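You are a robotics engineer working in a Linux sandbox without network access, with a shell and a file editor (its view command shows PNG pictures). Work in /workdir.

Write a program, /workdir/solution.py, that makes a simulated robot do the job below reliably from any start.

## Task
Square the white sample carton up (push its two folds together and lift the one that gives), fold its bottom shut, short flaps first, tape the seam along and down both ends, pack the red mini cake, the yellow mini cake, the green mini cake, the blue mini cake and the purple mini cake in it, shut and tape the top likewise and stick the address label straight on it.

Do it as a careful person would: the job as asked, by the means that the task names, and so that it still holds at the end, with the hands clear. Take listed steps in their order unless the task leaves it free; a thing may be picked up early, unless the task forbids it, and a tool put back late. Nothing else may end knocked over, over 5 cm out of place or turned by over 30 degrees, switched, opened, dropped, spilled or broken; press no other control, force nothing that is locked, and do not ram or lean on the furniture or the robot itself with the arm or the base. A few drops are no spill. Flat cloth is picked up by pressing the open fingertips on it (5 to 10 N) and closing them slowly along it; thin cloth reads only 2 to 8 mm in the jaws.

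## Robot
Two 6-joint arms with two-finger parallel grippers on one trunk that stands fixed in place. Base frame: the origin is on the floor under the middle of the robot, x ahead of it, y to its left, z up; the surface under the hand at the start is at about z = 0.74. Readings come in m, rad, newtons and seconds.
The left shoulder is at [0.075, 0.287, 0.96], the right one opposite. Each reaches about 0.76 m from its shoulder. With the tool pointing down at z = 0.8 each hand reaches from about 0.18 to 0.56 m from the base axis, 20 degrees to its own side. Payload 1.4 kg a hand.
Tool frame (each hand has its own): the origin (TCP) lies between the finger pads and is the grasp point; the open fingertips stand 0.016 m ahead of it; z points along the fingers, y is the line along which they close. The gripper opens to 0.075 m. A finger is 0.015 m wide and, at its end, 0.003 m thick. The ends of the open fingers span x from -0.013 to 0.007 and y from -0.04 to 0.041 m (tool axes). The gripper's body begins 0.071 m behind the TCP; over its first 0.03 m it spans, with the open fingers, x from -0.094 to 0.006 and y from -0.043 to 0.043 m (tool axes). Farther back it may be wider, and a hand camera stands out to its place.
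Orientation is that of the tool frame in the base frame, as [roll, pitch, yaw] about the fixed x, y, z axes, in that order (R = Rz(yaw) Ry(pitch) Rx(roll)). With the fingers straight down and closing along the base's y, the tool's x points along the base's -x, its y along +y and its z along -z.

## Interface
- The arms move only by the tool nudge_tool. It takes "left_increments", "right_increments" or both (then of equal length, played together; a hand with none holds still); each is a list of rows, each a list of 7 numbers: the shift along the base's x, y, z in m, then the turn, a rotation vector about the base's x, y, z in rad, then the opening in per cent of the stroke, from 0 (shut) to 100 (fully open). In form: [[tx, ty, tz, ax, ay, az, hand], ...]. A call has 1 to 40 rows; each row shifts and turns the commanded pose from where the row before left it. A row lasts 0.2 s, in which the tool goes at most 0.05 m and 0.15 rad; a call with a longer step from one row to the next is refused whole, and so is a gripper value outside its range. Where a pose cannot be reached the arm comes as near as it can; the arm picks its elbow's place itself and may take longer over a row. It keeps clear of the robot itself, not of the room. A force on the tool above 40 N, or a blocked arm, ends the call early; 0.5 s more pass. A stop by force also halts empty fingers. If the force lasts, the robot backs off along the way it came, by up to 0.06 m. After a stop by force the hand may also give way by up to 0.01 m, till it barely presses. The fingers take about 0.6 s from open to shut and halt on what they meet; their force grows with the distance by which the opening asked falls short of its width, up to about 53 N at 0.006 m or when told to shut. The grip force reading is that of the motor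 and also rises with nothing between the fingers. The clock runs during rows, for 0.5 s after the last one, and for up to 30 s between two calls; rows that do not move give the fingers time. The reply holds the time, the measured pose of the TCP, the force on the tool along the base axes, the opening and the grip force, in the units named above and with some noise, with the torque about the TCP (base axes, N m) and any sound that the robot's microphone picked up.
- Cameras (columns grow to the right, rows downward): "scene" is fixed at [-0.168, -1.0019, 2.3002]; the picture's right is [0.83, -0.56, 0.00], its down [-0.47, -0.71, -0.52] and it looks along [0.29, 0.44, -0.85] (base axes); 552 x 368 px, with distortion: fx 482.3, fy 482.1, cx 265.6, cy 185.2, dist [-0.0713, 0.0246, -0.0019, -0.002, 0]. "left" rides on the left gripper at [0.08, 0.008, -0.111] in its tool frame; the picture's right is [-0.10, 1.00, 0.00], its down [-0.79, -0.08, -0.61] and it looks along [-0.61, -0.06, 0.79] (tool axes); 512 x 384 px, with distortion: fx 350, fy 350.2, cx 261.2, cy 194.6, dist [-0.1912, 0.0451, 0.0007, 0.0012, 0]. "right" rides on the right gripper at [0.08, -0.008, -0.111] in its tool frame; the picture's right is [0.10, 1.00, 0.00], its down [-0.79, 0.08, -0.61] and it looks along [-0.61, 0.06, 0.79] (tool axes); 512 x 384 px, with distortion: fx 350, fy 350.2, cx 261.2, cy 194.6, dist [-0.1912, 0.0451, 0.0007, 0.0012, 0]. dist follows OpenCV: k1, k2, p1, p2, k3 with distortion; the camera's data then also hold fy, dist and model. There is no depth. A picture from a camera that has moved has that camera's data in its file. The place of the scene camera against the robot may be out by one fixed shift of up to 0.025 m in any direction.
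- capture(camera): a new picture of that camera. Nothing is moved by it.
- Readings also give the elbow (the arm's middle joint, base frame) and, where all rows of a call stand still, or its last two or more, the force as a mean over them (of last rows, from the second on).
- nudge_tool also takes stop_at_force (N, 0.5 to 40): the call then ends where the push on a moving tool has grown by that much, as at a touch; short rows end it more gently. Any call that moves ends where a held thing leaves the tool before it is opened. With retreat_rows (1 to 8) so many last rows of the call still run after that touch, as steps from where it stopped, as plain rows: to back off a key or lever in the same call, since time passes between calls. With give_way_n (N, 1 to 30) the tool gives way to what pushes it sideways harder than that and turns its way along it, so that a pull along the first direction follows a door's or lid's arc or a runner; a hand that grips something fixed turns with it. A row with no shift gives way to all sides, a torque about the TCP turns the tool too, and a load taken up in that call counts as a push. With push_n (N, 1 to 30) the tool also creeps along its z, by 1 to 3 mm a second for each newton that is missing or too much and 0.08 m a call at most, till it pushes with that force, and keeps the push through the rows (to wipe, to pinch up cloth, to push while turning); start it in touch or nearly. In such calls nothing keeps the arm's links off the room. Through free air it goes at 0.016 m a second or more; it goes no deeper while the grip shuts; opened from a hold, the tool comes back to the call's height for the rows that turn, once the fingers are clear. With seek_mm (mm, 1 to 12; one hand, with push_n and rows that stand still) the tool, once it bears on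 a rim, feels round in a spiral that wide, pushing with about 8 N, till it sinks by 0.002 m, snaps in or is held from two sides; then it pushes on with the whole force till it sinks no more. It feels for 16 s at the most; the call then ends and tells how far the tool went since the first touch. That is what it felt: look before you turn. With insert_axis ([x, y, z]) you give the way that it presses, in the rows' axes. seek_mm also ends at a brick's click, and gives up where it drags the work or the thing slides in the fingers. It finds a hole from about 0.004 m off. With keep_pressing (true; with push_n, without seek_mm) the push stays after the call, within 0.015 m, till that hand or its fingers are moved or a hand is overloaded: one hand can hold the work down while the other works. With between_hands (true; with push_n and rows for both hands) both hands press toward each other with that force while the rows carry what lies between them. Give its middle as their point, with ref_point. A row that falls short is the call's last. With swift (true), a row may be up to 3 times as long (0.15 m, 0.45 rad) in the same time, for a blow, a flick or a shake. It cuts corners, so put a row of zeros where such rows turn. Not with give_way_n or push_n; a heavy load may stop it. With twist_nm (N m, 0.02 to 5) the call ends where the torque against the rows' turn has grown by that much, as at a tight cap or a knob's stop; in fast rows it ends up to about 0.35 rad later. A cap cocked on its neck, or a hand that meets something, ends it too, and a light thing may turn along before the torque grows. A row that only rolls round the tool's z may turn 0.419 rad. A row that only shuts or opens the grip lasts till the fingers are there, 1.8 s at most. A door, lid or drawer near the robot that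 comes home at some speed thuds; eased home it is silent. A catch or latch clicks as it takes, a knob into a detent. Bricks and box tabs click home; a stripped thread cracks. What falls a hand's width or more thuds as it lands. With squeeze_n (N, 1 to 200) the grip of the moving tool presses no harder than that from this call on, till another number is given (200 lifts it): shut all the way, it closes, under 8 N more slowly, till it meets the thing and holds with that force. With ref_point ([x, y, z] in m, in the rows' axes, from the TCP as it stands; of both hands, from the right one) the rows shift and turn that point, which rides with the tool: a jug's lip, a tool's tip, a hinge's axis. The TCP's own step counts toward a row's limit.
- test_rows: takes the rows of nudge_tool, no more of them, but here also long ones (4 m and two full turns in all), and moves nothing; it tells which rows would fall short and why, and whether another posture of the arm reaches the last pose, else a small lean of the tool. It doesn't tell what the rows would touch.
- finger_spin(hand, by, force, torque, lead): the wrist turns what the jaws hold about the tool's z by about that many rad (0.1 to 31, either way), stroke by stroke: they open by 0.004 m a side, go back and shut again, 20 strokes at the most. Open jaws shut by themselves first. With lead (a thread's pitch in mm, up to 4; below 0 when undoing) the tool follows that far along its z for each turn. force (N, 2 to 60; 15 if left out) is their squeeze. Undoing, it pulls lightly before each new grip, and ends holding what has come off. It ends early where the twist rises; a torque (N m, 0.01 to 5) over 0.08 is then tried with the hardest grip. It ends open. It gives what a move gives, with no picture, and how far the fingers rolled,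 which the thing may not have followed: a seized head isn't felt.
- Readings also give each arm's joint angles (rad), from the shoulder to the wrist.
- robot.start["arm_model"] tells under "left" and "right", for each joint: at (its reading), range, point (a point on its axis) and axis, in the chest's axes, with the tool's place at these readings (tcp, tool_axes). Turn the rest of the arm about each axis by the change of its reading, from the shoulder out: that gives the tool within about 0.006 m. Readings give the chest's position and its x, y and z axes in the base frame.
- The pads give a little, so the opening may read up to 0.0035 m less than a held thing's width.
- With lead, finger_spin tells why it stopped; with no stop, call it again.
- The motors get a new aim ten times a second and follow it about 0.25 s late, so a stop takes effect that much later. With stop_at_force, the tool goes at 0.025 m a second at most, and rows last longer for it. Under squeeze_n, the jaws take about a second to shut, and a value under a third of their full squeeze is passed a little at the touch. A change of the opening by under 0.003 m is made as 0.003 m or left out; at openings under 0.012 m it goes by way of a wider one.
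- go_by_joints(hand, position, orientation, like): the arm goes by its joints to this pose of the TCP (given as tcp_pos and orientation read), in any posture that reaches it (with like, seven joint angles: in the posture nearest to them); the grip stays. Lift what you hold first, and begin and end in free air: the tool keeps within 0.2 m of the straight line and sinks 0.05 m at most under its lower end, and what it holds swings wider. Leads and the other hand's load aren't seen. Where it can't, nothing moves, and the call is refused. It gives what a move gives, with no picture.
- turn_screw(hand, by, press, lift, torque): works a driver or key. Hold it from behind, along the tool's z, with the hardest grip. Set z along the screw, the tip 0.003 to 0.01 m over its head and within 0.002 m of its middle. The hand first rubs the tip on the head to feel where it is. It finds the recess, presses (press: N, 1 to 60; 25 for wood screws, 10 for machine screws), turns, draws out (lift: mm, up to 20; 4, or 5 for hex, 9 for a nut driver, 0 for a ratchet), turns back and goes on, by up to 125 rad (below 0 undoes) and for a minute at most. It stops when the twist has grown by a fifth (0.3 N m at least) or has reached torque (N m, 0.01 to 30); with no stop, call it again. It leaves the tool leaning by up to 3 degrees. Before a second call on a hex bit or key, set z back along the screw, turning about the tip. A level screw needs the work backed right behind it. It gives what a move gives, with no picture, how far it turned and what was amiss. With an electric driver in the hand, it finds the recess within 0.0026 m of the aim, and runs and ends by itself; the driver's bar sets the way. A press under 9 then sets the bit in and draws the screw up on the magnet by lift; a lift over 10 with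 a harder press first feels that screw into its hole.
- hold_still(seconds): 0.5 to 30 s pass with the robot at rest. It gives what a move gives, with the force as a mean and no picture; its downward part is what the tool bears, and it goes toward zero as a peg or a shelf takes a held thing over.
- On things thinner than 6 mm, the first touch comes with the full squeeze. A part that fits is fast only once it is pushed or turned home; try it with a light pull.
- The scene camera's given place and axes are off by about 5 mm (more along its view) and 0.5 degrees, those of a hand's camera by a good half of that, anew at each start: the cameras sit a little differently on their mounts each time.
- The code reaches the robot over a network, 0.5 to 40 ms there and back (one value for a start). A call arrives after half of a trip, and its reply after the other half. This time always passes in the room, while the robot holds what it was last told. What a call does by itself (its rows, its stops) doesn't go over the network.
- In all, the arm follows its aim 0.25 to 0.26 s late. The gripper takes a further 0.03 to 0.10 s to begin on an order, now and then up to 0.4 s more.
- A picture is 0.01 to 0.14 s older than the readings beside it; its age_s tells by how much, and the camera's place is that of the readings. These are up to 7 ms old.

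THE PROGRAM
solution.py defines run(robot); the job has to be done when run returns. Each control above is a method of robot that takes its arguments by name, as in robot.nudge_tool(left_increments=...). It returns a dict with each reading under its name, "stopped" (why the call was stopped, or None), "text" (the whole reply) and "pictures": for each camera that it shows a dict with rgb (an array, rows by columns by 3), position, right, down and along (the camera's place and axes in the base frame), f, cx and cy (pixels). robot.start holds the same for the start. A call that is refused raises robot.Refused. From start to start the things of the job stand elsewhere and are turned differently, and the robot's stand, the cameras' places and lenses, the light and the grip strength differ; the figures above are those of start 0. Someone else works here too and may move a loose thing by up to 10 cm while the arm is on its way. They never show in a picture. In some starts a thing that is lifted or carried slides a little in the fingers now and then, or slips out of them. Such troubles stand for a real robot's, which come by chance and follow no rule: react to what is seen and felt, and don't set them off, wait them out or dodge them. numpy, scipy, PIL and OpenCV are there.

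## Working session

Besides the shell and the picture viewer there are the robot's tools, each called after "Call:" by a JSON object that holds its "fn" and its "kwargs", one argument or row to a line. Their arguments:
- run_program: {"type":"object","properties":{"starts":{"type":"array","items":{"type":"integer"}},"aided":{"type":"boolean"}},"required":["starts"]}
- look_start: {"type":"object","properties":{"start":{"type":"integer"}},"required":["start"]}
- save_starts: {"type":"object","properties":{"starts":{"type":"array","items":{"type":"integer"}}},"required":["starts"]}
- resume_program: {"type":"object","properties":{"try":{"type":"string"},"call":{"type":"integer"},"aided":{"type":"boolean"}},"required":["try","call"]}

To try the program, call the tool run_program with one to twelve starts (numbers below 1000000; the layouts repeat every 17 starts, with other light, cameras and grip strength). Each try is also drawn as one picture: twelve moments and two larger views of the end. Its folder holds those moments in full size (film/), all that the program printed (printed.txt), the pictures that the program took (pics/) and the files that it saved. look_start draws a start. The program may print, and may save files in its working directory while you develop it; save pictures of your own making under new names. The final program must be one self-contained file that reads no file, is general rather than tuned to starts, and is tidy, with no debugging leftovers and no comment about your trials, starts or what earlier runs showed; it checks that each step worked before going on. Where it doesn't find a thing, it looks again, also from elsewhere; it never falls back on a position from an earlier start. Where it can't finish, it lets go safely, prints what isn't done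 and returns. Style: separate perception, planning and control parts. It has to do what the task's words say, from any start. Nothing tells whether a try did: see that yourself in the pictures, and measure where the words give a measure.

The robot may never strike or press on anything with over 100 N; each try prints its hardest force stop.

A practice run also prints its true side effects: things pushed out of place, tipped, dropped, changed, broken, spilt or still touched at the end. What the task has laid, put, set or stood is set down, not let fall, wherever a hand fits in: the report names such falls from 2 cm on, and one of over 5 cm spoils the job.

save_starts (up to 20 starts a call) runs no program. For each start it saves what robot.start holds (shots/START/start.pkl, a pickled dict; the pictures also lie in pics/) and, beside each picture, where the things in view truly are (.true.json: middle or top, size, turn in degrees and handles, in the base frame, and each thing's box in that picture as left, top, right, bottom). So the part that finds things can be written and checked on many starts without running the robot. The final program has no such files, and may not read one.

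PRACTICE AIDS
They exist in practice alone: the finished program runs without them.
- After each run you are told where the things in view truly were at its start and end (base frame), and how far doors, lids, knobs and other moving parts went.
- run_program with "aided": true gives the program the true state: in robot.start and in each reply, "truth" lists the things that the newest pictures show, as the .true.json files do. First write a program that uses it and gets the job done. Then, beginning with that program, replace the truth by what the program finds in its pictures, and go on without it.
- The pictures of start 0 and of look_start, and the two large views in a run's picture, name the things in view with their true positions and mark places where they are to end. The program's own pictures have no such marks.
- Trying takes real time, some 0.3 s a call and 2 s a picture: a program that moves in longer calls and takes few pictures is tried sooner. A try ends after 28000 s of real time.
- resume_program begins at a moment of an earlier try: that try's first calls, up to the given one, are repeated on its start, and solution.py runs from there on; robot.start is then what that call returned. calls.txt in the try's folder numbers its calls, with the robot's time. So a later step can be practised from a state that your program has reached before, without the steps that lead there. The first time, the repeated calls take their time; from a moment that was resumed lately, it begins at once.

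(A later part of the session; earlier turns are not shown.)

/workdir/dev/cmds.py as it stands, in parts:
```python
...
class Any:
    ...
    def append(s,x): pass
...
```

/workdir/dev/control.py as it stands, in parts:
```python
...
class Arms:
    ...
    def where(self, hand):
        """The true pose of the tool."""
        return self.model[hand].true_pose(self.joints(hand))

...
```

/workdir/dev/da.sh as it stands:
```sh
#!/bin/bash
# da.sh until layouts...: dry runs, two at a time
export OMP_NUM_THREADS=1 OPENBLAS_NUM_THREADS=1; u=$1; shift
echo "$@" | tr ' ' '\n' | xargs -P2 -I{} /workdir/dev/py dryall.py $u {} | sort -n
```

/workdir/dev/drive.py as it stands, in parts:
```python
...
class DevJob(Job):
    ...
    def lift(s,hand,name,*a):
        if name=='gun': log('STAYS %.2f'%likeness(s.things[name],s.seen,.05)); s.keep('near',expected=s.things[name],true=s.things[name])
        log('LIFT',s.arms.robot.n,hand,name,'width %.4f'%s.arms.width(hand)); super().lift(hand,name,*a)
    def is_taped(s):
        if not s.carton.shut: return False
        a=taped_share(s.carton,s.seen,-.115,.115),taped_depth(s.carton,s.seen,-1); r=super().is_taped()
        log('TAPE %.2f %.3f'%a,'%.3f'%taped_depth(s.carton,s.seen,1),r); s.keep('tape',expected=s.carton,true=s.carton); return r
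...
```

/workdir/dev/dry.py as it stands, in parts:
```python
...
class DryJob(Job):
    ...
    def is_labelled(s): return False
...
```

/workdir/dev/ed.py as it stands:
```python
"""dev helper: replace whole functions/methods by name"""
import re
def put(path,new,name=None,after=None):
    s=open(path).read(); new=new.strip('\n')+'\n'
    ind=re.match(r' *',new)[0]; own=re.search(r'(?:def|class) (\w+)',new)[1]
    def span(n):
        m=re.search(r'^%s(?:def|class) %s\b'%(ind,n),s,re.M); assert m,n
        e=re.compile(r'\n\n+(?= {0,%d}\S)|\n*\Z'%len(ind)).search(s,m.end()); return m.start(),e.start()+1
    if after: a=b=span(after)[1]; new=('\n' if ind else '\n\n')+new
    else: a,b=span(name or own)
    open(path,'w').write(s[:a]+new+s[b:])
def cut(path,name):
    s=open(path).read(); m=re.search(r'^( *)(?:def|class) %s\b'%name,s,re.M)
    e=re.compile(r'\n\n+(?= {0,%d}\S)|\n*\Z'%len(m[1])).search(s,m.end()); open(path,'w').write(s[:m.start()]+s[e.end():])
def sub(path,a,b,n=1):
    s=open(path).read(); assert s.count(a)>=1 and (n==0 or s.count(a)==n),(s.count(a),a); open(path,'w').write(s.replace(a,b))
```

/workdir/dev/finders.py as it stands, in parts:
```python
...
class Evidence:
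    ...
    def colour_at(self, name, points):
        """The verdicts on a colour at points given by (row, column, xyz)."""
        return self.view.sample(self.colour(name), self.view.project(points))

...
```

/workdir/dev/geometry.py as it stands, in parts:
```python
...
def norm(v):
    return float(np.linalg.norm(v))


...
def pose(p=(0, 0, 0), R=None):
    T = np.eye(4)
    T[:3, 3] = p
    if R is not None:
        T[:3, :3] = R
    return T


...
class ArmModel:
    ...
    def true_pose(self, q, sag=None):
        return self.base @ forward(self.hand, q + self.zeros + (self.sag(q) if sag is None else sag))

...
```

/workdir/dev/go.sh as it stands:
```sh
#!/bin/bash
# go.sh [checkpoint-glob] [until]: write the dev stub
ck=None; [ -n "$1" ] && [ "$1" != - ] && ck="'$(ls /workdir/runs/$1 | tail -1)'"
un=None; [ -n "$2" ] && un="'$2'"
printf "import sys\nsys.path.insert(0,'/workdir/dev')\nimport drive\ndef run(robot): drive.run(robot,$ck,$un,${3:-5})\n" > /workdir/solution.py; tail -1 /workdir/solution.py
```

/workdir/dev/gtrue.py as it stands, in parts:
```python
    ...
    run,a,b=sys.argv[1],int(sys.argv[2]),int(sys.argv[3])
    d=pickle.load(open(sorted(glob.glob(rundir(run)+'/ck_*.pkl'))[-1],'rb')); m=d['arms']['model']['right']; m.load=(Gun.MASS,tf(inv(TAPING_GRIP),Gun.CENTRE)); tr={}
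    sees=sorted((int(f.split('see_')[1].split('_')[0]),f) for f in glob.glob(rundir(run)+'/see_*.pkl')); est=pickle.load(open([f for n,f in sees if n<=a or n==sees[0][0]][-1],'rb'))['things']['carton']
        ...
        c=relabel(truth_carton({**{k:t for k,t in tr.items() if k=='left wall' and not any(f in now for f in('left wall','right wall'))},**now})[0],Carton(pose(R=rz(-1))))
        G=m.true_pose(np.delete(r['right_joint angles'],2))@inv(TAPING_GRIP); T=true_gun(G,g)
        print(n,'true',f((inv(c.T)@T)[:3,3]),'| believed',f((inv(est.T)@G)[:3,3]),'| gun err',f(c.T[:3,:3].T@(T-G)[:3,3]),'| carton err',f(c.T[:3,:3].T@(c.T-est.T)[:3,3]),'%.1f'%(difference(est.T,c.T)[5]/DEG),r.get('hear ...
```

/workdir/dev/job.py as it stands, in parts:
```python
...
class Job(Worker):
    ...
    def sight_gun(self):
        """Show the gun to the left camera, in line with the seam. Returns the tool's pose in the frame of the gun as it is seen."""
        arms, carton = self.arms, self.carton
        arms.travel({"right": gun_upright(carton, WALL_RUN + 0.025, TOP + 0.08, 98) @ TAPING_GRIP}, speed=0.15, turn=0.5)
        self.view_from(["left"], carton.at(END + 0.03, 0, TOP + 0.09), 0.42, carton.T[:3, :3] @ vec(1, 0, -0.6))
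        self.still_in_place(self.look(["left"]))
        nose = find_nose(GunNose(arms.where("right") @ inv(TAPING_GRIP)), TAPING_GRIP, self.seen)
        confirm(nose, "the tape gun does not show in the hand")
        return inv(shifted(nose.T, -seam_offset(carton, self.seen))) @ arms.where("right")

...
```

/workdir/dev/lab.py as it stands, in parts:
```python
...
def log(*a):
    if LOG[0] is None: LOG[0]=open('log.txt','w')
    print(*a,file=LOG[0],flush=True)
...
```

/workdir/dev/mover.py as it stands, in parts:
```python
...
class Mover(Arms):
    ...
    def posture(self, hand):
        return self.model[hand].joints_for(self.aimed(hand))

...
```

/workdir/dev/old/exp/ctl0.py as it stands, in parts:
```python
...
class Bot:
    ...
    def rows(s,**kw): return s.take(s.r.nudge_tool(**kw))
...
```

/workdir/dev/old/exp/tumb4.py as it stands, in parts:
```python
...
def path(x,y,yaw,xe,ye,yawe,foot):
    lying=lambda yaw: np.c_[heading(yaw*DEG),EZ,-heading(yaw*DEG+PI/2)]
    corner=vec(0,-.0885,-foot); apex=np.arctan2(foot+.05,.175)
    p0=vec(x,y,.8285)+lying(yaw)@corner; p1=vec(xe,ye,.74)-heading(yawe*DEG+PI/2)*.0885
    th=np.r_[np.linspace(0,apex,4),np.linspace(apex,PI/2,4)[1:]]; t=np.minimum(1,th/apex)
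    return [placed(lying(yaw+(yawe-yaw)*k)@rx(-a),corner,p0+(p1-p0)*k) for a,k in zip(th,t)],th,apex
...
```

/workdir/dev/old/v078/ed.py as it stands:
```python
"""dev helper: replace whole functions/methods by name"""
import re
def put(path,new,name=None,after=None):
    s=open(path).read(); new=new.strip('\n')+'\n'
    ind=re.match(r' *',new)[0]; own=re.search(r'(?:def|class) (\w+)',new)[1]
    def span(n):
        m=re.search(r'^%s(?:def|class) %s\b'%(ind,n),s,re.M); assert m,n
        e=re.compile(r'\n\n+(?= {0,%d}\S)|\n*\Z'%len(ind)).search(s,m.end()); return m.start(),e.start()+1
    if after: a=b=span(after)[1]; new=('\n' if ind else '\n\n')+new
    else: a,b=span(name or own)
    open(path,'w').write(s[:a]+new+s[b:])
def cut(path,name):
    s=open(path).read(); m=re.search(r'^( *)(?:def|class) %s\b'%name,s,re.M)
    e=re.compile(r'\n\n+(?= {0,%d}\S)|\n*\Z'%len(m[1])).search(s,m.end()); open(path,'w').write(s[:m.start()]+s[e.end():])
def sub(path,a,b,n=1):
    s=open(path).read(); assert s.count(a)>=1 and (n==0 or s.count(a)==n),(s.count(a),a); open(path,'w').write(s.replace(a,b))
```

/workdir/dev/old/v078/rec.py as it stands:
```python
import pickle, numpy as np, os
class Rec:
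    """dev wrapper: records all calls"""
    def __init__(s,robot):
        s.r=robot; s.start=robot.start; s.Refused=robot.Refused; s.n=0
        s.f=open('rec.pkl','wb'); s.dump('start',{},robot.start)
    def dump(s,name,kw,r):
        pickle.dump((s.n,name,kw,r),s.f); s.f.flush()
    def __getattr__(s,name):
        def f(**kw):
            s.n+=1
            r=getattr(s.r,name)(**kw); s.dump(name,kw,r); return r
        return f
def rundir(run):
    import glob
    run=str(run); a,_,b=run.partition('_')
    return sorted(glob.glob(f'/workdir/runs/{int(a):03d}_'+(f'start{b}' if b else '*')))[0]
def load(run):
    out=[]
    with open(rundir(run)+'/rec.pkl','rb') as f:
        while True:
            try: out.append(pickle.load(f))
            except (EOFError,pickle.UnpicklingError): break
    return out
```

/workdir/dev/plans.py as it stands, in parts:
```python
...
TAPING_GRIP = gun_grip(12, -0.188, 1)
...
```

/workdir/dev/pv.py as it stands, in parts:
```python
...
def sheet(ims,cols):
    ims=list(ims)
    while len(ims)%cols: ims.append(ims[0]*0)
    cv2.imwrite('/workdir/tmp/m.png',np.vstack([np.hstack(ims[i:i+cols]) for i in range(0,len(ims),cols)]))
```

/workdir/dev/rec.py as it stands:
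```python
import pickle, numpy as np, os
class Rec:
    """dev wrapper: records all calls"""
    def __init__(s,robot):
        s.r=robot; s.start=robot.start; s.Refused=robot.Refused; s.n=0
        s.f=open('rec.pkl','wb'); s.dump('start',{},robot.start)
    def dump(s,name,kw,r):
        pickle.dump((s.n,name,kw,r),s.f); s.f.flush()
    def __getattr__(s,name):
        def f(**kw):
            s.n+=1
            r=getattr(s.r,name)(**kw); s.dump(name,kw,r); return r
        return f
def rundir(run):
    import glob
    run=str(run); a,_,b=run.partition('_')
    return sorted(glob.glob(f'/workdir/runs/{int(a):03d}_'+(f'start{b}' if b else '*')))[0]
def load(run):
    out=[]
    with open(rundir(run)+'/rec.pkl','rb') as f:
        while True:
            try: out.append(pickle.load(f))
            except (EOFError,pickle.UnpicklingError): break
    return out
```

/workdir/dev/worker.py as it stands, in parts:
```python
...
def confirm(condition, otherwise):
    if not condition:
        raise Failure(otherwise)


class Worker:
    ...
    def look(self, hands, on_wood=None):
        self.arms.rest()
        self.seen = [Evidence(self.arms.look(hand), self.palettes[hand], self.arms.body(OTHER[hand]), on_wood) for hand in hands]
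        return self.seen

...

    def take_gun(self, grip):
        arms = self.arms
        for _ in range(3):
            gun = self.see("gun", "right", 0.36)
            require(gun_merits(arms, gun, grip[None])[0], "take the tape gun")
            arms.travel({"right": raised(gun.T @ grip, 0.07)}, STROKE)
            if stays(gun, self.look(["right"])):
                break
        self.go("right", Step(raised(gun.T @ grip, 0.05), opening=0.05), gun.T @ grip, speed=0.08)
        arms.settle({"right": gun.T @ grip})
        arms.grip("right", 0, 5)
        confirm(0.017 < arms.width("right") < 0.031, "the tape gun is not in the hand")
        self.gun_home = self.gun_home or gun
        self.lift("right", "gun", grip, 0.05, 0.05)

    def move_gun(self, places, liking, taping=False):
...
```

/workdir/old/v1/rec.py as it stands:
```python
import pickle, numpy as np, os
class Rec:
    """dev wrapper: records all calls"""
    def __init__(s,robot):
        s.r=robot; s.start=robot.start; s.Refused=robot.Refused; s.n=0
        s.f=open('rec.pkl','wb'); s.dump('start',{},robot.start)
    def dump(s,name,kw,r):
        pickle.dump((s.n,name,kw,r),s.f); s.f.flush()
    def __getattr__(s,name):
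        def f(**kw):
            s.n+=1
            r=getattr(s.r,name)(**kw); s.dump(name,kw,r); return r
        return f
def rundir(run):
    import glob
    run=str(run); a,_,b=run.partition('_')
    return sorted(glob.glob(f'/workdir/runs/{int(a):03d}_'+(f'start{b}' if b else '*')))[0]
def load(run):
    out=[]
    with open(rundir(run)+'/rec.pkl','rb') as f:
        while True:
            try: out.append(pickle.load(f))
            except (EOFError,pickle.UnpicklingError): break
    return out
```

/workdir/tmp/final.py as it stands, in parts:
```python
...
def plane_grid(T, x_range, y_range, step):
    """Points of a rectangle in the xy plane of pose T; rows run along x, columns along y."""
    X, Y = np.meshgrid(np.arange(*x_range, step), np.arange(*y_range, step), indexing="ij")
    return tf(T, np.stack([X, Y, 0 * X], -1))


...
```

View /workdir/tmp/m.png

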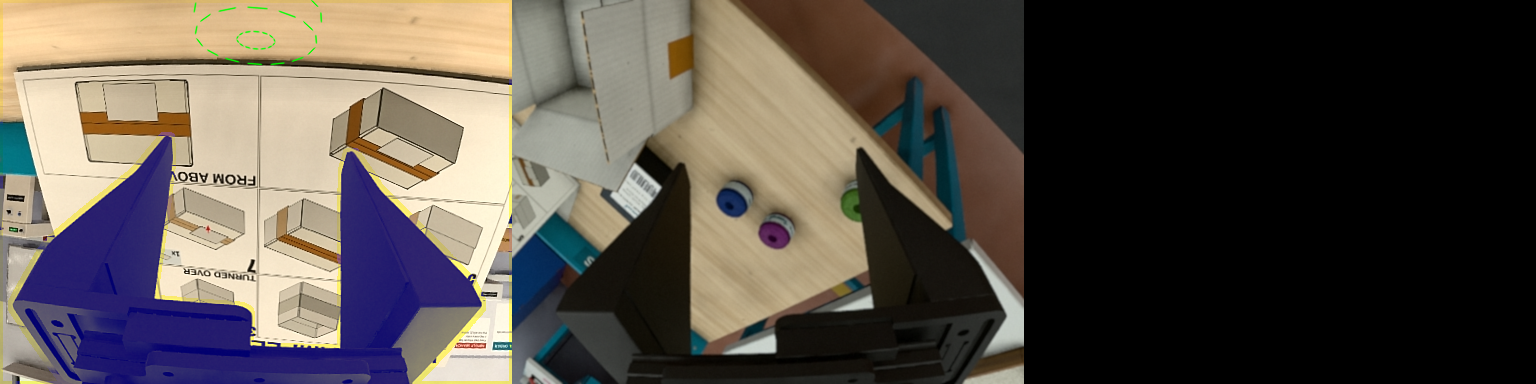

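```bash
cd /workdir/dev; export OMP_NUM_THREADS=1 OPENBLAS_NUM_THREADS=1; awk '$2>=262' /workdir/runs/088_start311/log.txt | cut -c1-200 | head -30; cat > /tmp/a5.py <<'E'
from drive import *
from rec import load, rundir
for run,a,b in (('88_311',266,290),('87_293',255,275)):
  for n,name,kw,r in load(run):
    if a<=n<=b and name!='capture':
        g=[t for t in r.get('truth',[]) if t['name']=='red tape gun']
        print(n,name,len(kw.get('right_increments',[])),len(kw.get('left_increments',[])),r['right_tcp_pos'],r['right_grip_width'],r['stopped'],r.get('heard'),g and {k:g[0][k] for k in ('centre','yaw','tilt','handles')})
E
./py /tmp/a5.py | cut -c1-250 | awk 'NR<12 || (NR>20 && NR<36)'
```

```text
FOUND gun [ 0.6  -0.64] [2 5 -0.2] carton [ 0.52 -0.32] [5 2 0.2] feeder [ 0.69 -0.  ] [2 2 -0.4] red [0.39 0.07] [4 2 0.0] yellow [0.66 0.17] [2 2 0.0] green [ 0.39 -0.09] [4 3 0.0] blue [0.56 0.04] 
THING 262 gun off 0 1 0.0 like 0.99 ERR 1 2 0.0
LIFT 270 right gun width 0.0219
TEXT 272 heard: thud, thud
TEXT 272 stopped in row 32 (right hand): the held thing left the tool; the commanded pose is now the measured one
HEARD 272 thud, thud
SIGHT 272 False False true [166.805 344.273  99.453] gap 0.042
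TROUBLE 272 an arm was stopped on its way: stopped in row 32 (right hand): the held thing left the tool; the commanded pose is now the measured one < close:293 sight_gun:75 sight_gun:300 travel:91
RECOVER 273
SEE 288 recover at [ 0.443 -0.209  0.877] yaw -51.9 z[0. 0. 1.] shear 0.0 LRNF 104 90 52 48 / 0 0 0 0 off -9 11 1.5 like 0.88 ERR 2 1 -0.1 z0 sh0.0 fl 17 3 1 -1
TROUBLE 320 the gun is not to be found < close:282 stage_gun:246 known:92 look_for:89
RECOVER 321
SEE 335 recover at [ 0.443 -0.209  0.877] yaw -51.9 z[0. 0. 1.] shear 0.0 LRNF 104 90 50 50 / 0 0 0 0 off 0 0 0.0 like 0.89 ERR 2 1 -0.1 z0 sh0.0 fl 17 3 -1 1
TROUBLE 367 the gun is not to be found < close:282 stage_gun:246 known:92 look_for:89
RECOVER 368
SEE 382 recover at [ 0.443 -0.209  0.877] yaw -51.9 z[0. 0. 1.] shear 0.0 LRNF 104 90 50 48 / 0 0 0 0 off 0 0 0.0 like 0.89 ERR 2 1 -0.1 z0 sh0.0 fl 17 3 -1 -1
TROUBLE 414 the gun is not to be found < close:282 stage_gun:246 known:92 look_for:89
RECOVER 415
SEE 429 recover at [ 0.443 -0.209  0.877] yaw -51.9 z[0. 0. 1.] shear 0.0 LRNF 104 90 52 50 / 0 0 0 0 off 0 0 0.0 like 0.90 ERR 2 1 -0.1 z0 sh0.0 fl 17 3 1 1
TROUBLE 461 the gun is not to be found < close:282 stage_gun:246 known:92 look_for:89
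RECOVER 462
SEE 476 recover at [ 0.443 -0.208  0.877] yaw -51.1 z[0. 0. 1.] shear 0.0 LRNF 104 90 50 50 / 0 0 0 0 off 0 1 0.8 like 0.90 ERR 2 2 0.7 z0 sh0.0 fl 17 3 -1 1
TROUBLE 508 the gun is not to be found < close:282 stage_gun:246 known:92 look_for:89
RECOVER 509
SEE 523 recover at [ 0.443 -0.209  0.877] yaw -51.9 z[0. 0. 1.] shear 0.0 LRNF 104 90 50 50 / 0 0 0 0 off 0 -1 -0.8 like 0.89 ERR 2 1 -0.1 z0 sh0.0 fl 17 3 -1 1
266 nudge_tool 5 0 [0.4847, -0.6557, 0.7744] 0.0504 None None {'centre': [0.519, -0.621, 0.769], 'yaw': 22.0, 'tilt': 0, 'handles': [[0.439, -0.672, 0.769]]}
267 nudge_tool 1 0 [0.4833, -0.6546, 0.77] 0.0504 None None {'centre': [0.519, -0.621, 0.769], 'yaw': 22.0, 'tilt': 0, 'handles': [[0.439, -0.672, 0.769]]}
268 nudge_tool 1 0 [0.4801, -0.6522, 0.7627] 0.0504 None None {'centre': [0.519, -0.621, 0.769], 'yaw': 22.0, 'tilt': 0, 'handles': [[0.439, -0.672, 0.769]]}
269 nudge_tool 1 0 [0.481, -0.6533, 0.7627] 0.0504 None None {'centre': [0.519, -0.621, 0.769], 'yaw': 22.0, 'tilt': 0, 'handles': [[0.439, -0.672, 0.769]]}
270 nudge_tool 5 0 [0.4817, -0.6547, 0.7651] 0.0219 None None {'centre': [0.519, -0.621, 0.769], 'yaw': 22.0, 'tilt': 0, 'handles': [[0.438, -0.672, 0.769]]}
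271 nudge_tool 6 0 [0.4914, -0.6537, 0.8219] 0.0213 None None {'centre': [0.523, -0.625, 0.779], 'yaw': 22.0, 'tilt': 8, 'handles': [[0.443, -0.676, 0.791]]}
272 nudge_tool 32 0 [0.6142, -0.4329, 1.1944] 0.0 stopped in row 32 (right hand): the held thing left the tool; the commanded pose is now the measured one thud, thud []
274 nudge_tool 1 0 [0.6127, -0.4303, 1.212] 0.0 None None []
275 nudge_tool 0 1 [0.6125, -0.4307, 1.2122] 0.0 None None []
276 nudge_tool 0 3 [0.6125, -0.4307, 1.2122] 0.0 None None []
277 nudge_tool 1 0 [0.6075, -0.428, 1.2378] 0.0 None None []
289 nudge_tool 18 0 [0.2395, -0.451, 1.0754] 0.075 None None []
290 nudge_tool 0 5 [0.2395, -0.451, 1.0754] 0.075 None None []
255 hold_still 0 0 [0.5981, -0.4261, 1.1905] 0.0218 None None {'centre': [0.598, -0.428, 1.131], 'yaw': 122.0, 'tilt': 90, 'handles': [[0.606, -0.442, 1.225]]}
257 nudge_tool 0 13 [0.5981, -0.4261, 1.1904] 0.0218 None None {'centre': [0.598, -0.428, 1.131], 'yaw': 122.0, 'tilt': 90, 'handles': [[0.606, -0.442, 1.225]]}
258 nudge_tool 0 2 [0.5981, -0.426, 1.1904] 0.0218 None None {'centre': [0.598, -0.428, 1.131], 'yaw': 122.0, 'tilt': 90, 'handles': [[0.606, -0.442, 1.225]]}
259 nudge_tool 0 1 [0.5981, -0.4261, 1.1904] 0.0218 None None {'centre': [0.598, -0.428, 1.131], 'yaw': 122.0, 'tilt': 90, 'handles': [[0.606, -0.442, 1.225]]}
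260 nudge_tool 0 12 [0.5981, -0.4261, 1.1904] 0.0218 None None {'centre': [0.598, -0.428, 1.131], 'yaw': 122.0, 'tilt': 90, 'handles': [[0.606, -0.442, 1.225]]}
261 nudge_tool 5 0 [0.6011, -0.4378, 1.0798] 0.0 stopped in row 5 (right hand): the held thing left the tool; the commanded pose is now the measured one thud []
263 nudge_tool 1 0 [0.6027, -0.4361, 1.0939] 0.0 None None {'centre': [0.701, -0.571, 0.789], 'yaw': 123.0, 'tilt': 90, 'handles': [[0.752, -0.649, 0.772]]}
264 nudge_tool 0 1 [0.6026, -0.4361, 1.0941] 0.0 None None {'centre': [0.701, -0.571, 0.789], 'yaw': 123.0, 'tilt': 90, 'handles': [[0.752, -0.649, 0.772]]}
265 nudge_tool 0 3 [0.6026, -0.4361, 1.0941] 0.0 None None {'centre': [0.701, -0.571, 0.789], 'yaw': 123.0, 'tilt': 90, 'handles': [[0.752, -0.649, 0.772]]}
266 nudge_tool 0 3 [0.6026, -0.4361, 1.0941] 0.0 None None {'centre': [0.701, -0.571, 0.789], 'yaw': 123.0, 'tilt': 90, 'handles': [[0.752, -0.649, 0.772]]}
267 nudge_tool 0 4 [0.6026, -0.4361, 1.0941] 0.0 None None {'centre': [0.701, -0.571, 0.789], 'yaw': 123.0, 'tilt': 90, 'handles': [[0.752, -0.649, 0.772]]}
268 nudge_tool 1 0 [0.6038, -0.4353, 1.1087] 0.0 None None {'centre': [0.701, -0.571, 0.789], 'yaw': 123.0, 'tilt': 90, 'handles': [[0.752, -0.649, 0.772]]}
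269 nudge_tool 3 0 [0.6043, -0.4354, 1.1091] 0.035 None None {'centre': [0.701, -0.571, 0.789], 'yaw': 123.0, 'tilt': 90, 'handles': [[0.752, -0.649, 0.772]]}
```

```bash
cd /workdir/dev; export OMP_NUM_THREADS=1 OPENBLAS_NUM_THREADS=1; cat > /tmp/a5.py <<'E'
from pv import *
from rec import load, rundir
ims=[]
for run,a,b in (('88_311',272,322),('87_293',261,300)):
  k=0
  for n,name,kw,r in load(run):
    if a<=n<=b and name=='capture':
        g=[t for t in r.get('truth',[]) if t['name']=='red tape gun']
        if kw['camera']=='scene' or (g and k<2 and kw['camera']=='right' and n>a+18):
            k+=kw['camera']!='scene'; print(n,kw,g); ims.append(cv2.resize(list(r['pictures'].values())[0]['rgb'][...,::-1],(512,384)))
sheet(ims,3)
E
./py /tmp/a5.py | cut -c1-250; grep -h "left the tool" /workdir/runs/0[6-8]*/log.txt -H | grep "^.*TEXT" | cut -c15-100 | head -60
```

```text
273 {'camera': 'scene'} []
296 {'camera': 'right'} [{'name': 'red tape gun', 'centre': [0.576, -0.493, 0.767], 'size': [0.307, 0.125, 0.058], 'yaw': 136.0, 'tilt': 176, 'foot_top_z': [0.727, 0.807], 'handles': [[0.632, -0.57, 0.761]]}]
312 {'camera': 'right'} [{'name': 'red tape gun', 'centre': [0.57, -0.504, 0.767], 'size': [0.307, 0.125, 0.058], 'yaw': 135.0, 'tilt': 174, 'foot_top_z': [0.725, 0.81], 'handles': [[0.624, -0.583, 0.761]]}]
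321 {'camera': 'scene'} []
262 {'camera': 'scene'} [{'name': 'red tape gun', 'centre': [0.701, -0.571, 0.789], 'size': [0.307, 0.125, 0.058], 'yaw': 123.0, 'tilt': 90, 'foot_top_z': [0.676, 0.903], 'handles': [[0.752, -0.649, 0.772]]}]
068_start21/log.txt:TEXT 355 stopped in row 6 (right hand): the held thing left the to
071_start120/log.txt:TEXT 569 stopped in row 1 (right hand): the held thing left the t
071_start120/log.txt:TEXT 571 stopped in row 1 (right hand): the held thing left the t
071_start124/log.txt:TEXT 192 stopped in row 1 (right hand): the held thing left the t
071_start124/log.txt:TEXT 194 stopped in row 1 (right hand): the held thing left the t
072_start136/log.txt:TEXT 167 stopped in row 2 (right hand): the held thing left the t
073_start148/log.txt:TEXT 198 stopped in row 2 (right hand): the held thing left the t
078_start149/log.txt:TEXT 261 stopped in row 6 (right hand): the held thing left the t
079_start149/log.txt:TEXT 253 stopped in row 6 (right hand): the held thing left the t
085_start257/log.txt:TEXT 296 stopped in row 2 (right hand): the held thing left the t
085_start271/log.txt:TEXT 191 stopped in row 2 (right hand): the held thing left the t
087_start293/log.txt:TEXT 181 stopped in row 1 (right hand): the held thing left the t
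087_start293/log.txt:TEXT 261 stopped in row 5 (right hand): the held thing left the t
087_start297/log.txt:TEXT 179 stopped in row 2 (right hand): the held thing left the t
087_start304/log.txt:TEXT 169 stopped in row 2 (right hand): the held thing left the t
088_start305/log.txt:TEXT 567 stopped in row 1 (right hand): the held thing left the t
088_start307/log.txt:TEXT 655 stopped in row 6 (right hand): the held thing left the t
088_start308/log.txt:TEXT 153 stopped in row 2 (right hand): the held thing left the t
088_start311/log.txt:TEXT 272 stopped in row 32 (right hand): the held thing left the 
```

View /workdir/tmp/m.png

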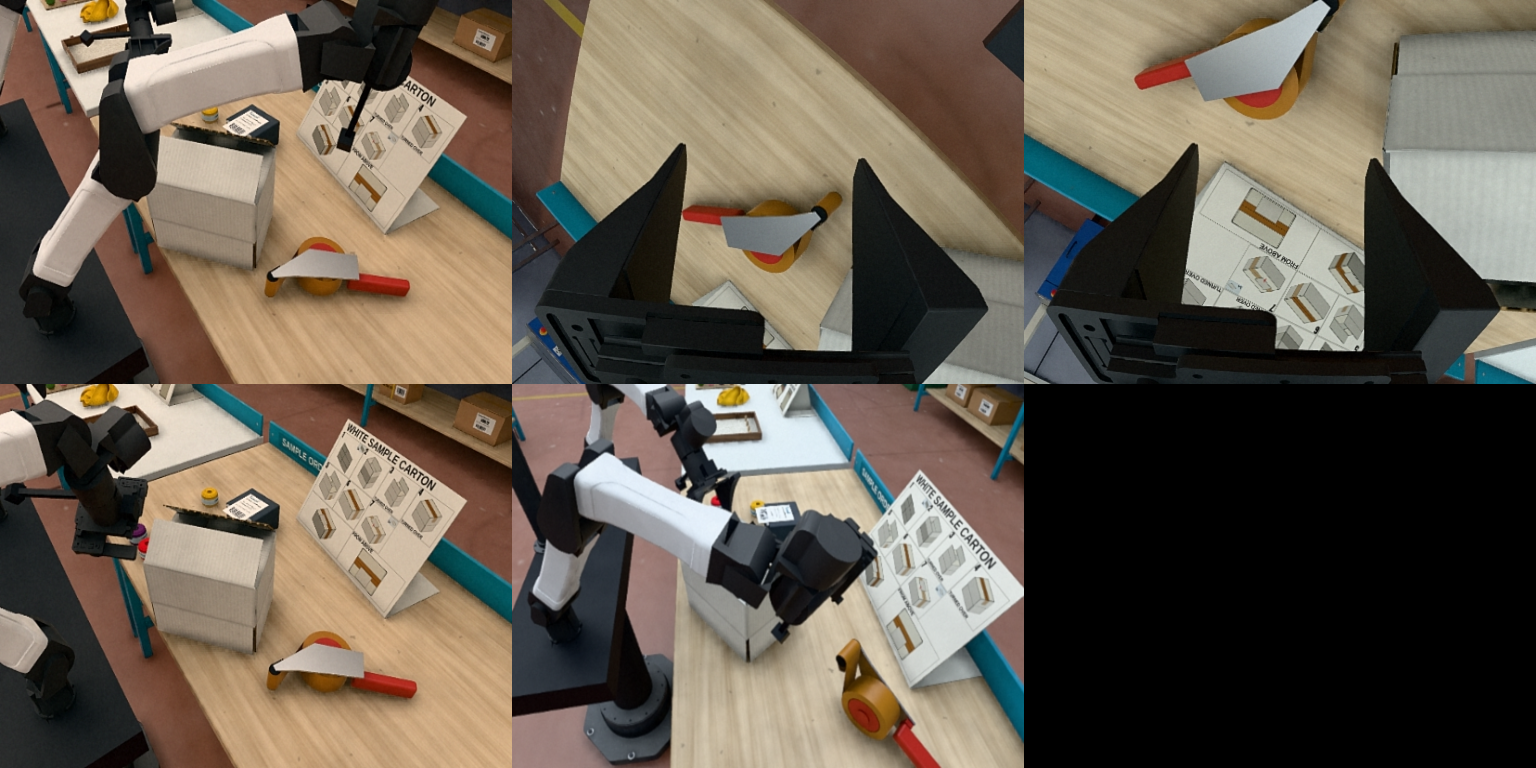

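```bash
cd /workdir/dev; export OMP_NUM_THREADS=1 OPENBLAS_NUM_THREADS=1; cat > /tmp/a6.py <<'E'
from drive import *
from rec import load, rundir
ok=[];nl={'gun':0,'cake':0}
for rd in sorted(glob.glob('/workdir/runs/0[678]*_*')):
    run=os.path.basename(rd).replace('start','')
    if run<'068': continue
    cks=sorted(glob.glob(rd+'/ck_*.pkl'))
    if not cks or not os.path.exists(rd+'/rec.pkl'): continue
    lifts={int(w[1]):w[2:4] for l in open(rd+'/log.txt') for w in [l.split()] if l.startswith('LIFT')}
    if not lifts: continue
    try: M=pickle.load(open(cks[-1],'rb'))['arms']['model']
    except Exception as e: print(run,e); continue
    cur=None
    for n,name,kw,r in load(run):
        if name=='capture': continue
        if n in lifts: cur=lifts[n]; n0=n; last=None; nl['gun' if cur[1]=='gun' else 'cake']+=1
        if not cur: continue
        h,w=cur; W=r[h+'_grip_width']; rows=kw.get(h+'_increments')
        if rows and rows[-1][6]>5: cur=None; continue
        M[h].load=(Gun.MASS*(w=='gun' and n>n0),vec(0,0,0)); T=M[h].true_pose(np.delete(r[h+'_joint angles'],2))
        g=[t for t in r.get('truth',[]) if (w in t['name'] if w=='gun' else 'cake' in t['name'] and norm(t['centre']-T[:3,3])<.05)]
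        if W<.005: print(run,n0,'+%d'%(n-n0),w,'LOST',r['stopped']); cur=None; continue
        if not g: continue
        p=tf(inv(T),g[0]['centre'])
        if last is not None:
            d=(p-last[0])*1000
            if norm(d)>(11 if w=='gun' else 5): print(run,n0,'+%d'%(n-n0),w,d.round(),'dw %.1f'%((W-last[1])*1000),r['stopped'],r.get('heard'))
            elif w=='gun' and n==n0+1: ok.append((round(d[2]),round((W-last[1])*1e4)))
        last=p,W
import collections
print(nl,sorted(collections.Counter(o[0] for o in ok).items()),sorted(collections.Counter(o[1] for o in ok).items()))
E
./py /tmp/a6.py | cut -c1-150
```

```text
068_16 59 +2 yellow [ 5. -2. -0.] dw 0.0 None None
068_21 59 +2 green [12.  5.  0.] dw 0.0 None None
068_21 74 +1 blue [-1. -4.  4.] dw 0.0 None None
068_21 74 +2 blue [-3.  4. -2.] dw 0.0 None None
068_21 354 +1 gun LOST stopped in row 6 (right hand): the held thing left the tool; the commanded pose is now the measured one
068_21 419 +26 gun [15. -4. -2.] dw 0.0 None snap
069_104 545 +2 blue [-0.  5. -2.] dw 0.0 None None
069_110 59 +2 green [ 4. -3.  0.] dw 0.0 None None
071_120 407 +2 yellow [ 5. -4. -2.] dw 0.0 None None
071_120 435 +2 green [ 2. -5. -3.] dw -0.6 None None
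071_120 522 +2 purple [ 3. -3.  3.] dw -0.9 None None
071_124 73 +2 purple [ 5. -0.  1.] dw 0.0 None None
071_124 542 +2 red [ -1. -11.  -2.] dw 0.0 None None
071_124 572 +2 yellow [-5. -3. -3.] dw 0.0 None None
071_124 588 +2 yellow [ 6. -8.  1.] dw 0.0 None None
071_124 662 +2 blue [-0. -4.  5.] dw -0.2 None None
071_124 692 +2 purple [-2. -7.  1.] dw 0.0 None None
072_136 413 +2 yellow [ 3. -8.  0.] dw 0.0 None None
072_136 502 +2 green [-4. -8. -2.] dw 0.0 None None
072_136 544 +2 blue [-1.  5.  2.] dw 0.0 None None
072_136 570 +2 purple [-4. -4.  2.] dw 0.0 None None
072_146 59 +2 green [ 6. -5. -0.] dw 0.0 None None
072_146 364 +2 red [ 5.  2. -0.] dw 0.0 None None
073_143 390 +1 yellow [3. 1. 5.] dw 0.0 None None
073_143 390 +2 yellow [-2.  4. -4.] dw 0.0 None None
073_148 72 +2 green [-4. -9.  2.] dw 0.0 None None
073_148 490 +2 red [ 3. -4. -2.] dw 0.0 None None
073_148 490 +5 red [-4. -6. -1.] dw 0.0 None None
073_148 515 +2 yellow [-0.  6. -1.] dw 0.0 None None
073_148 515 +5 yellow [ 3. -3.  3.] dw 0.0 None None
073_148 545 +2 green [ 5. -4.  0.] dw 0.0 None None
073_148 545 +5 green [-6. -5. -2.] dw 0.0 None None
073_148 589 +5 blue [-1.  5.  1.] dw 0.0 None None
073_148 631 +2 purple [ 2.  6. -3.] dw 0.0 None None
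073_148 631 +5 purple [ 0. -6.  3.] dw 0.0 None None
074_141 59 +2 green [ 5. -1. -2.] dw 0.0 None None
074_141 73 +2 purple [-3. -4. -3.] dw 0.0 None None
074_141 390 +2 red [ 2. -1.  6.] dw -0.4 None None
074_141 390 +5 red [-1. -8.  0.] dw 0.0 None None
074_141 433 +5 yellow [ 3. -6.  2.] dw 0.0 None None
074_141 501 +5 blue [ 1. -5.  2.] dw 0.0 None None
074_141 526 +5 purple [ 1. -7.  1.] dw 0.0 None None
074_151 691 +3 gun [33. -0. 22.] dw 0.9 None None
078_147 73 +2 purple [-1.  7. -0.] dw 0.0 None None
078_147 635 +2 purple [-4. -0. -4.] dw 0.0 None None
078_149 260 +1 gun LOST stopped in row 6 (right hand): the held thing left the tool; the commanded pose is now the measured one
078_149 315 +2 gun [-20.   5.   8.] dw 0.0 None None
078_149 315 +36 gun [  2.   5. -10.] dw 0.0 None None
078_149 411 +2 gun [-18.   2.   9.] dw 0.0 None None
078_149 411 +35 gun [  2.   7. -10.] dw 0.0 None None
078_149 537 +2 red [-5.  5. -8.] dw 0.0 None None
078_149 563 +2 yellow [ -8.  -3. -10.] dw 0.0 None None
078_149 606 +2 green [-4.  4. -4.] dw -1.0 None None
078_149 606 +5 green [4. 6. 1.] dw 0.0 None None
078_149 606 +9 green [ 46. -27.  19.] dw 0.0 None None
078_149 648 +2 blue [-1.  5. -5.] dw -0.4 None None
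078_149 648 +10 blue [42. 32. 12.] dw 0.0 None None
078_149 675 +2 purple [ 0.  4. -3.] dw 0.0 None None
078_149 675 +9 purple [ 39. -40.   1.] dw 0.0 None None
078_149 805 +2 gun [-20.   2.   8.] dw 0.0 None None
078_149 805 +9 gun [ 20.  -1. -10.] dw 0.0 None snap
078_149 852 +2 gun [-19.   1.   9.] dw 0.0 None None
078_149 852 +36 gun [  1.  11. -11.] dw 0.0 None None
078_149 947 +2 gun [-19.   1.   9.] dw 0.0 None None
078_149 947 +35 gun [  8.   9. -14.] dw 0.0 None None
079_149 252 +1 gun LOST stopped in row 6 (right hand): the held thing left the tool; the commanded pose is now the measured one
080_149 251 +2 gun [-16.   3.   8.] dw 0.0 None None
081_149 250 +2 gun [-17.   3.   6.] dw 0.0 None None
081_149 250 +46 gun [  2.   7. -10.] dw 0.0 None None
082_150 422 +2 green [-1. -1. -5.] dw 0.0 None None
082_163 452 +5 green [1. 6. 1.] dw -0.1 None None
082_163 520 +5 purple [ 4.  6. -2.] dw 0.0 None None
083_209 387 +5 red [ 0. -7.  1.] dw 0.0 None None
083_209 413 +2 yellow [-2. -1. -6.] dw 0.0 None None
083_209 427 +5 yellow [ 3. -6.  2.] dw 0.0 None None
083_209 522 +5 purple [ 0. -8.  1.] dw 0.0 None None
083_222 355 +2 red [3. 4. 0.] dw 0.0 None None
083_222 412 +2 yellow [-2.  1. -4.] dw 0.0 None None
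083_222 412 +5 yellow [ 3. -4.  2.] dw 0.0 None None
083_222 477 +2 blue [-4.  1. -4.] dw 0.0 None None
083_222 477 +5 blue [ 2. -5.  3.] dw 0.0 None None
085_256 372 +2 red [ 0.  6. -3.] dw 0.0 None None
085_256 431 +5 yellow [ 1. -5.  1.] dw -0.1 None None
085_260 384 +5 red [-3. -9.  1.] dw 0.0 None None
085_260 409 +2 yellow [-4. -2. -6.] dw 0.0 None None
085_260 426 +2 yellow [-3.  4. -3.] dw 0.0 None None
085_260 426 +5 yellow [ 2. -7.  2.] dw 0.0 None None
085_260 452 +5 green [-1. -8. -1.] dw 0.0 None None
085_260 516 +5 purple [-1. -7.  1.] dw 0.0 None None
085_267 403 +5 red [-2.  5. -1.] dw 0.0 None None
085_267 459 +2 green [ 5.  2. -4.] dw 0.0 None None
085_267 530 +5 purple [-1. -8.  1.] dw 0.0 None None
085_271 270 +2 gun [5. 5. 8.] dw 0.0 None None
085_271 384 +5 red [ 5. -3.  1.] dw 0.0 None None
086_267 71 +2 green [6. 4. 2.] dw 0.0 None None
086_282 59 +2 green [ 7. -3.  0.] dw 0.0 None None
087_289 383 +2 gun [  4. -11.   3.] dw 0.0 None None
087_289 383 +8 gun [-5. 11. -3.] dw 0.0 None None
087_292 470 +2 purple [ 3.  4. -3.] dw 0.0 None None
087_293 58 +2 green [14.  0. -1.] dw 0.0 None None
087_293 73 +1 blue [-1. -4.  4.] dw 0.0 None None
087_293 251 +10 gun LOST stopped in row 5 (right hand): the held thing left the tool; the commanded pose is now the measured one
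087_295 58 +2 yellow [-3.  4. -1.] dw 0.0 None None
087_295 604 +2 blue [-3. -3.  3.] dw 0.0 None None
087_296 345 +2 red [-4. -4. -1.] dw 0.0 None None
087_296 385 +1 yellow [3. 1. 5.] dw 0.0 None None
087_296 385 +2 yellow [-5.  5. -4.] dw 0.0 None None
087_296 426 +2 green [ 1.  4. -3.] dw 0.0 None None
087_297 57 +2 green [ 1. -6.  0.] dw 0.0 None None
087_300 73 +2 purple [3. 5. 1.] dw 0.0 None None
087_302 88 +2 purple [-1.  5. -1.] dw 0.0 None None
087_302 448 +5 green [4. 3. 1.] dw 0.0 None None
088_305 402 +2 red [-3.  1. -4.] dw 0.0 None None
088_305 402 +5 red [ 6. -3.  2.] dw 0.0 None None
088_305 469 +5 green [ 5. -3.  2.] dw 0.0 None None
088_306 157 +1 gun [31.  1. 22.] dw -0.4 None None
088_306 414 +5 yellow [ 1. -5.  1.] dw 0.0 None None
088_306 442 +9 green [ 52. -16.  10.] dw 0.0 None None
088_306 512 +5 purple [-3. -7.  1.] dw -0.5 None None
088_307 382 +5 red [ 2. -6.  2.] dw 0.0 None None
088_307 423 +5 yellow [ 3. -4.  2.] dw 0.0 None None
088_307 489 +5 blue [ 4. -5.  2.] dw 0.0 None None
088_307 529 +5 purple [ 1. -5.  4.] dw -0.7 None None
088_307 654 +1 gun LOST stopped in row 6 (right hand): the held thing left the tool; the commanded pose is now the measured one
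088_309 462 +2 purple [ 3.  3. -2.] dw 0.0 None None
088_310 75 +1 blue [ 1. -5.  4.] dw 0.0 None None
088_310 75 +2 blue [-2. -4. -3.] dw 0.0 None None
088_310 362 +2 red [-2. -3. -5.] dw 0.0 None None
088_310 403 +5 yellow [ 5. 10. -1.] dw 0.0 None None
088_310 428 +2 green [-7.  2. -1.] dw 0.0 None None
088_310 428 +5 green [10.  8.  1.] dw 0.0 None None
088_310 481 +2 purple [ 8. 11. -2.] dw 0.0 None None
088_310 496 +2 purple [ 6. -1.  1.] dw 0.0 None None
088_310 496 +5 purple [-2.  2. -4.] dw 0.0 None None
088_310 622 +2 gun [-10.   3.   6.] dw 0.0 None None
088_310 622 +46 gun [ 8.  4. -7.] dw 0.0 None None
088_311 270 +1 gun [-17.   3.  44.] dw -0.6 None None
088_311 270 +2 gun LOST stopped in row 32 (right hand): the held thing left the tool; the commanded pose is now the measured one
088_312 58 +2 yellow [-2.  5. -2.] dw 0.0 None None
088_316 393 +2 yellow [3. 1. 5.] dw 0.0 None None
088_316 482 +5 purple [ 3.  6. -1.] dw 0.0 None None
088_316 731 +2 gun [ 2. -1. 23.] dw 0.0 None None
088_316 731 +5 gun [ -2.  -0. -11.] dw 0.0 None None
088_318 298 +2 gun [12.  1. 14.] dw 0.0 None None
088_318 298 +10 gun [ -0.   3. -18.] dw 0.0 None None
088_318 381 +2 gun [11.  2.  8.] dw 0.0 None None
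088_318 381 +12 gun [  1.   2. -11.] dw 0.0 None None
088_318 492 +2 red [ 5.  1. -1.] dw 0.0 None None
088_318 492 +5 red [-2. -8. -0.] dw 0.0 None None
088_318 535 +5 yellow [ 2. -7.  1.] dw 0.0 None None
088_318 610 +2 green [ 4.  3. -5.] dw 0.0 None None
088_323 241 +2 gun [ 5. -9.  4.] dw 0.0 None None
088_323 352 +2 red [-4.  4. -2.] dw 0.0 None None
088_323 405 +9 green [ 48. -20.  17.] dw 0.0 None None
088_323 468 +5 purple [-5. -6.  0.] dw 0.0 None None
{'gun': 187, 'cake': 350} [(-2, 2), (-1, 15), (0, 88), (1, 55), (2, 16), (3, 1), (4, 2), (5, 1), (8, 1)] [(-3, 5), (-1, 4), (0, 172)]
```

```bash
cd /workdir/dev; export OMP_NUM_THREADS=1 OPENBLAS_NUM_THREADS=1; cat > /tmp/e.py <<'E'
from ed import *
put('finders.py','''def handle_outline(T, evidence):
    """Where red shows on and around the handle of a gun at T."""
    return evidence.colour_at("red", plane_grid(T @ pose(0.016 * EZ), (-0.31, -0.12), (0.01, 0.056), 0.001)) > 0
''',after='stays')
sub('worker.py','''        self.gun_home = self.gun_home or gun
        self.lift("right", "gun", grip, 0.05, 0.05)
''','''        self.gun_home, before = self.gun_home or gun, handle()
        self.lift("right", "gun", grip, 0.05, 0.05)
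        self.check_seat(before, handle(), grip)
''')
sub('worker.py','''    def take_gun(self, grip):
        arms = self.arms
''','''    def check_seat(self, before, after, grip):
        confirm(grip is not TAPING_GRIP or (before != after).sum() <= 0.3 * before.sum(), "the tape gun has slid in the fingers")

    def take_gun(self, grip):
        def handle():
            return handle_outline(arms.where("right") @ inv(grip), *self.look(["right"]))

        arms = self.arms
''')
sub('drive.py','''    def is_taped(s):''','''    def check_seat(s,a,b,g):
        log('SEAT',s.arms.robot.n,g is TAPING_GRIP,a.sum(),b.sum(),'%.2f'%((a!=b).sum()/max(1,a.sum()))); super().check_seat(a,b,g)
    def is_taped(s):''')
E
./py /tmp/e.py; cat dry.py
```

```text
"""dry run of the job against an ideal robot and world: python dry.py LAYOUT|CHECKPOINT [until] [noise]"""
from drive import *
import drive, lab
class Dry:
    class Refused(Exception): pass
    def __init__(s,start):
        s.r={k:v for k,v in start.items() if k!='truth'}; s.r['pictures']=pickle.load(open('/workdir/shots/3/start.pkl','rb'))['pictures']; s.start=s.r; s.t=0; s.n=0
        s.T={h:forward(h,np.delete(s.r[h+'_joint angles'],2)) for h in SIDE}; s.truth={}; s.cakes=[]; s.all_cakes={}
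    def reply(s):
        r=dict(s.r); r['stopped']=None; r['text']=''; r['time']=s.t; s.n+=1
        for h in SIDE:
            r[h+'_joint angles']=np.insert(inverse(h,s.T[h]),2,0); r[h+'_tcp_pos']=s.T[h][:3,3]; r[h+'_orientation']=Rotation.from_matrix(s.T[h][:3,:3]).as_euler('xyz')
        return r
    def nudge_tool(s,**k):
        n=0
        for h in SIDE:
            for row in k.get(h+'_increments',[]):
                assert norm(row[:3])<=.05 and norm(row[3:6])<=.15, row
                s.T[h]=moved(s.T[h],np.array(row[:6]))
            n=max(n,len(k.get(h+'_increments',[])))
        s.t+=n*.2+.5; return s.reply()
    def go_by_joints(s,hand,position,orientation,like=None):
        s.T[hand]=pose(position,Rotation.from_euler('xyz',orientation).as_matrix()); s.t+=2; return s.reply()
    def hold_still(s,seconds): s.t+=seconds; return s.reply()
    def capture(s,camera): return s.reply()
class DryJob(Job):
    noise=0
    def jitter(s,c):
        return c.moved_to(turned(shifted(c.T,np.r_[s.rnd.normal(0,s.noise*.01,2),0]),rz(s.rnd.normal(0,s.noise*3*DEG)),c.T[:3,3]))
    def look(s,hands,on_wood=None): s.arms.rest(); s.pics+=len(hands); return []
    def is_taped(s):
        if s.carton.shut:
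            s.view_from(["right"], s.carton.at(END, 0, 0.02), 0.33, s.carton.T[:3, :3] @ vec(-0.75, 0.3, -0.6))
            J.require(unit(tf(s.arms.aimed('right'),(.08,0,-.111))-s.carton.at(END,0,TOP))@s.carton.T[:3,0]-.2,'wall view')
        return False
    def is_labelled(s): return False
def dry(what,until=None,noise=0.,seed=0,verbose=True):
    os.makedirs('/workdir/tmp/dry',exist_ok=True); os.chdir('/workdir/tmp/dry')
    W.find_carton=lambda guesses,ev: guesses[0] if sys._getframe(2).f_code.co_name in('make_room','slide_to','hold_long_flaps','pack') else job.jitter(guesses[0])
    W.find=lambda t,*a,**k:t; W.likeness=W.stays=J.share=lambda *a:1; W.find_moved=lambda *a:{}; J.holds=lambda *a:True; J.edge_fit=lambda *a:1; J.seam_offset=lambda *a:0*EX; J.find_nose=lambda n,g,e: n.moved_to(n.T@pose(g[:3,3]+job.noise*job.rnd.normal(0,.006)*EX,ry((1+job.noise*job.rnd.normal(0,3))*DEG))@pose(-g[:3,3]))
    J.confirm=W.confirm=lambda *a: None
    low=[]
    def require(merit,what):
        if merit<float(os.environ.get("LOW",.1)): low.append('%s %.2f'%(what,merit))
    import search, plans
    J.require=W.require=search.require=plans.require=require
    Arms.where=lambda s,h: s.aimed(h) if h in s.goal else s.model[h].true_pose(s.joints(h))
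    Arms.width=lambda s,h: .022 if h in job.loads and job.loads[h][0]=='gun' else .05
    if isinstance(what,str):
        d=Dry(pickle.load(open(what,'rb'))['reading']); job=DryJob(d); load_checkpoint(job,d,what); d.T=dict(job.arms.aim)
    else:
        d=Dry(pickle.load(open('/workdir/shots/3/start.pkl','rb'))); job=DryJob(d); job.things.update(what); job.stage=1; job.arms.swing({h:[PARK[h]] for h in SIDE})
    job.noise,job.rnd,job.pics=noise,np.random.default_rng(seed),0; out=[]
    for name,(_,f) in list(zip(NAMES+['home'],job.steps()+[(0,job.return_gun)]))[job.stage:NAMES.index(until)+1 if until else None]:
        t,c=d.t,time.time(); del low[:]
        try: f()
        except Exception as e:
            if verbose: traceback.print_exc()
            out.append('%s FAILED %r %s %s'%(name,e,low,[x.name for x in traceback.extract_tb(e.__traceback__)[1:]])); print(out[-1]) if verbose else 0; break
        if low: out.append('%s: %s'%(name,'; '.join(low)))
        if verbose: print('%-9s %4.0fs cpu %.1f %s'%(name,d.t-t,time.time()-c,'; '.join(low)),flush=True)
    return job,out,d.t
def layout(k): return pickle.load(open('/workdir/tmp/lay_%d.pkl'%(k%17),'rb'))
if __name__=='__main__':
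    a=sys.argv[1:]+[None]*3
    job,_,t=dry(layout(int(a[0])) if a[0].isdigit() else a[0],a[1] if a[1]!='-' else None,float(a[2] or 0)); print('total %.0f s, %d pictures'%(t,job.pics))
```

```bash
cd /workdir/dev; export OMP_NUM_THREADS=1 OPENBLAS_NUM_THREADS=1; cat > /tmp/e.py <<'E'
from ed import *
sub('dry.py','W.likeness=W.stays=J.share=lambda *a:1;','W.likeness=W.stays=J.share=J.shows_label=lambda *a:1; W.handle_outline=lambda *a:np.ones(3);')
sub('dry.py','''    def is_labelled(s): return False''','''    def is_labelled(s): return False
    def hold_long_flaps(s):
        if os.environ.get('Q'): print('sight posture',s.arms.posture('right').round(2),s.arms.posture('left').round(2))
        super().hold_long_flaps()''')
E
./py /tmp/e.py; Q=1 LOW=.02 ./da.sh - 12 15
```

```text
sight posture [-0.45  0.41  1.34  0.25  0.49 -0.26] [ 1.11  0.47  1.24  0.45  2.07 -1.42]
sight posture [-0.45  0.41  1.34  0.25  0.49 -0.26] [ 1.11  0.47  1.24  0.45  2.07 -1.42]
sight posture [-0.45  0.51  0.83  0.65  0.49 -0.26] [ 1.16  0.32  1.42  0.23  2.16 -1.5 ]
sight posture [-0.45  0.51  0.83  0.65  0.49 -0.26] [ 1.16  0.32  1.42  0.23  2.16 -1.5 ]
12 gun [ 0.44 -0.74] 6 carton [ 0.45 -0.32] -94 1056s 
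15 gun [ 0.51 -0.54] 1 carton [ 0.31 -0.2 ] -96 976s 
```

```bash
cd /workdir/dev; export OMP_NUM_THREADS=1 OPENBLAS_NUM_THREADS=1; sed -i 's/WALL_RUN + 0.025, TOP + 0.08, 98/WALL_RUN + 0.025, TOP + 0.08, 92/' job.py; Q=1 LOW=.02 NOISE=.6 ./da.sh - 0 7; ./go.sh - "" 6
```

```text
0 gun [ 0.4  -0.65] 4 carton [ 0.36 -0.23] -110 999s 
sight posture [-0.41  0.34  1.42  0.19  0.54 -0.32] [ 1.09  0.49  1.21  0.45  2.06 -1.44]
sight posture [-0.41  0.43  0.95  0.58  0.54 -0.32] [ 1.14  0.34  1.4   0.23  2.14 -1.51]
sight posture [-0.42  0.3   1.47  0.19  0.53 -0.33] [ 1.11  0.47  1.24  0.45  2.07 -1.42]
sight posture [-0.42  0.38  1.01  0.56  0.53 -0.33] [ 1.16  0.32  1.42  0.23  2.16 -1.5 ]
7 gun [ 0.59 -0.58] 13 carton [ 0.46 -0.19] -88 1061s 
def run(robot): drive.run(robot,None,None,6)
```

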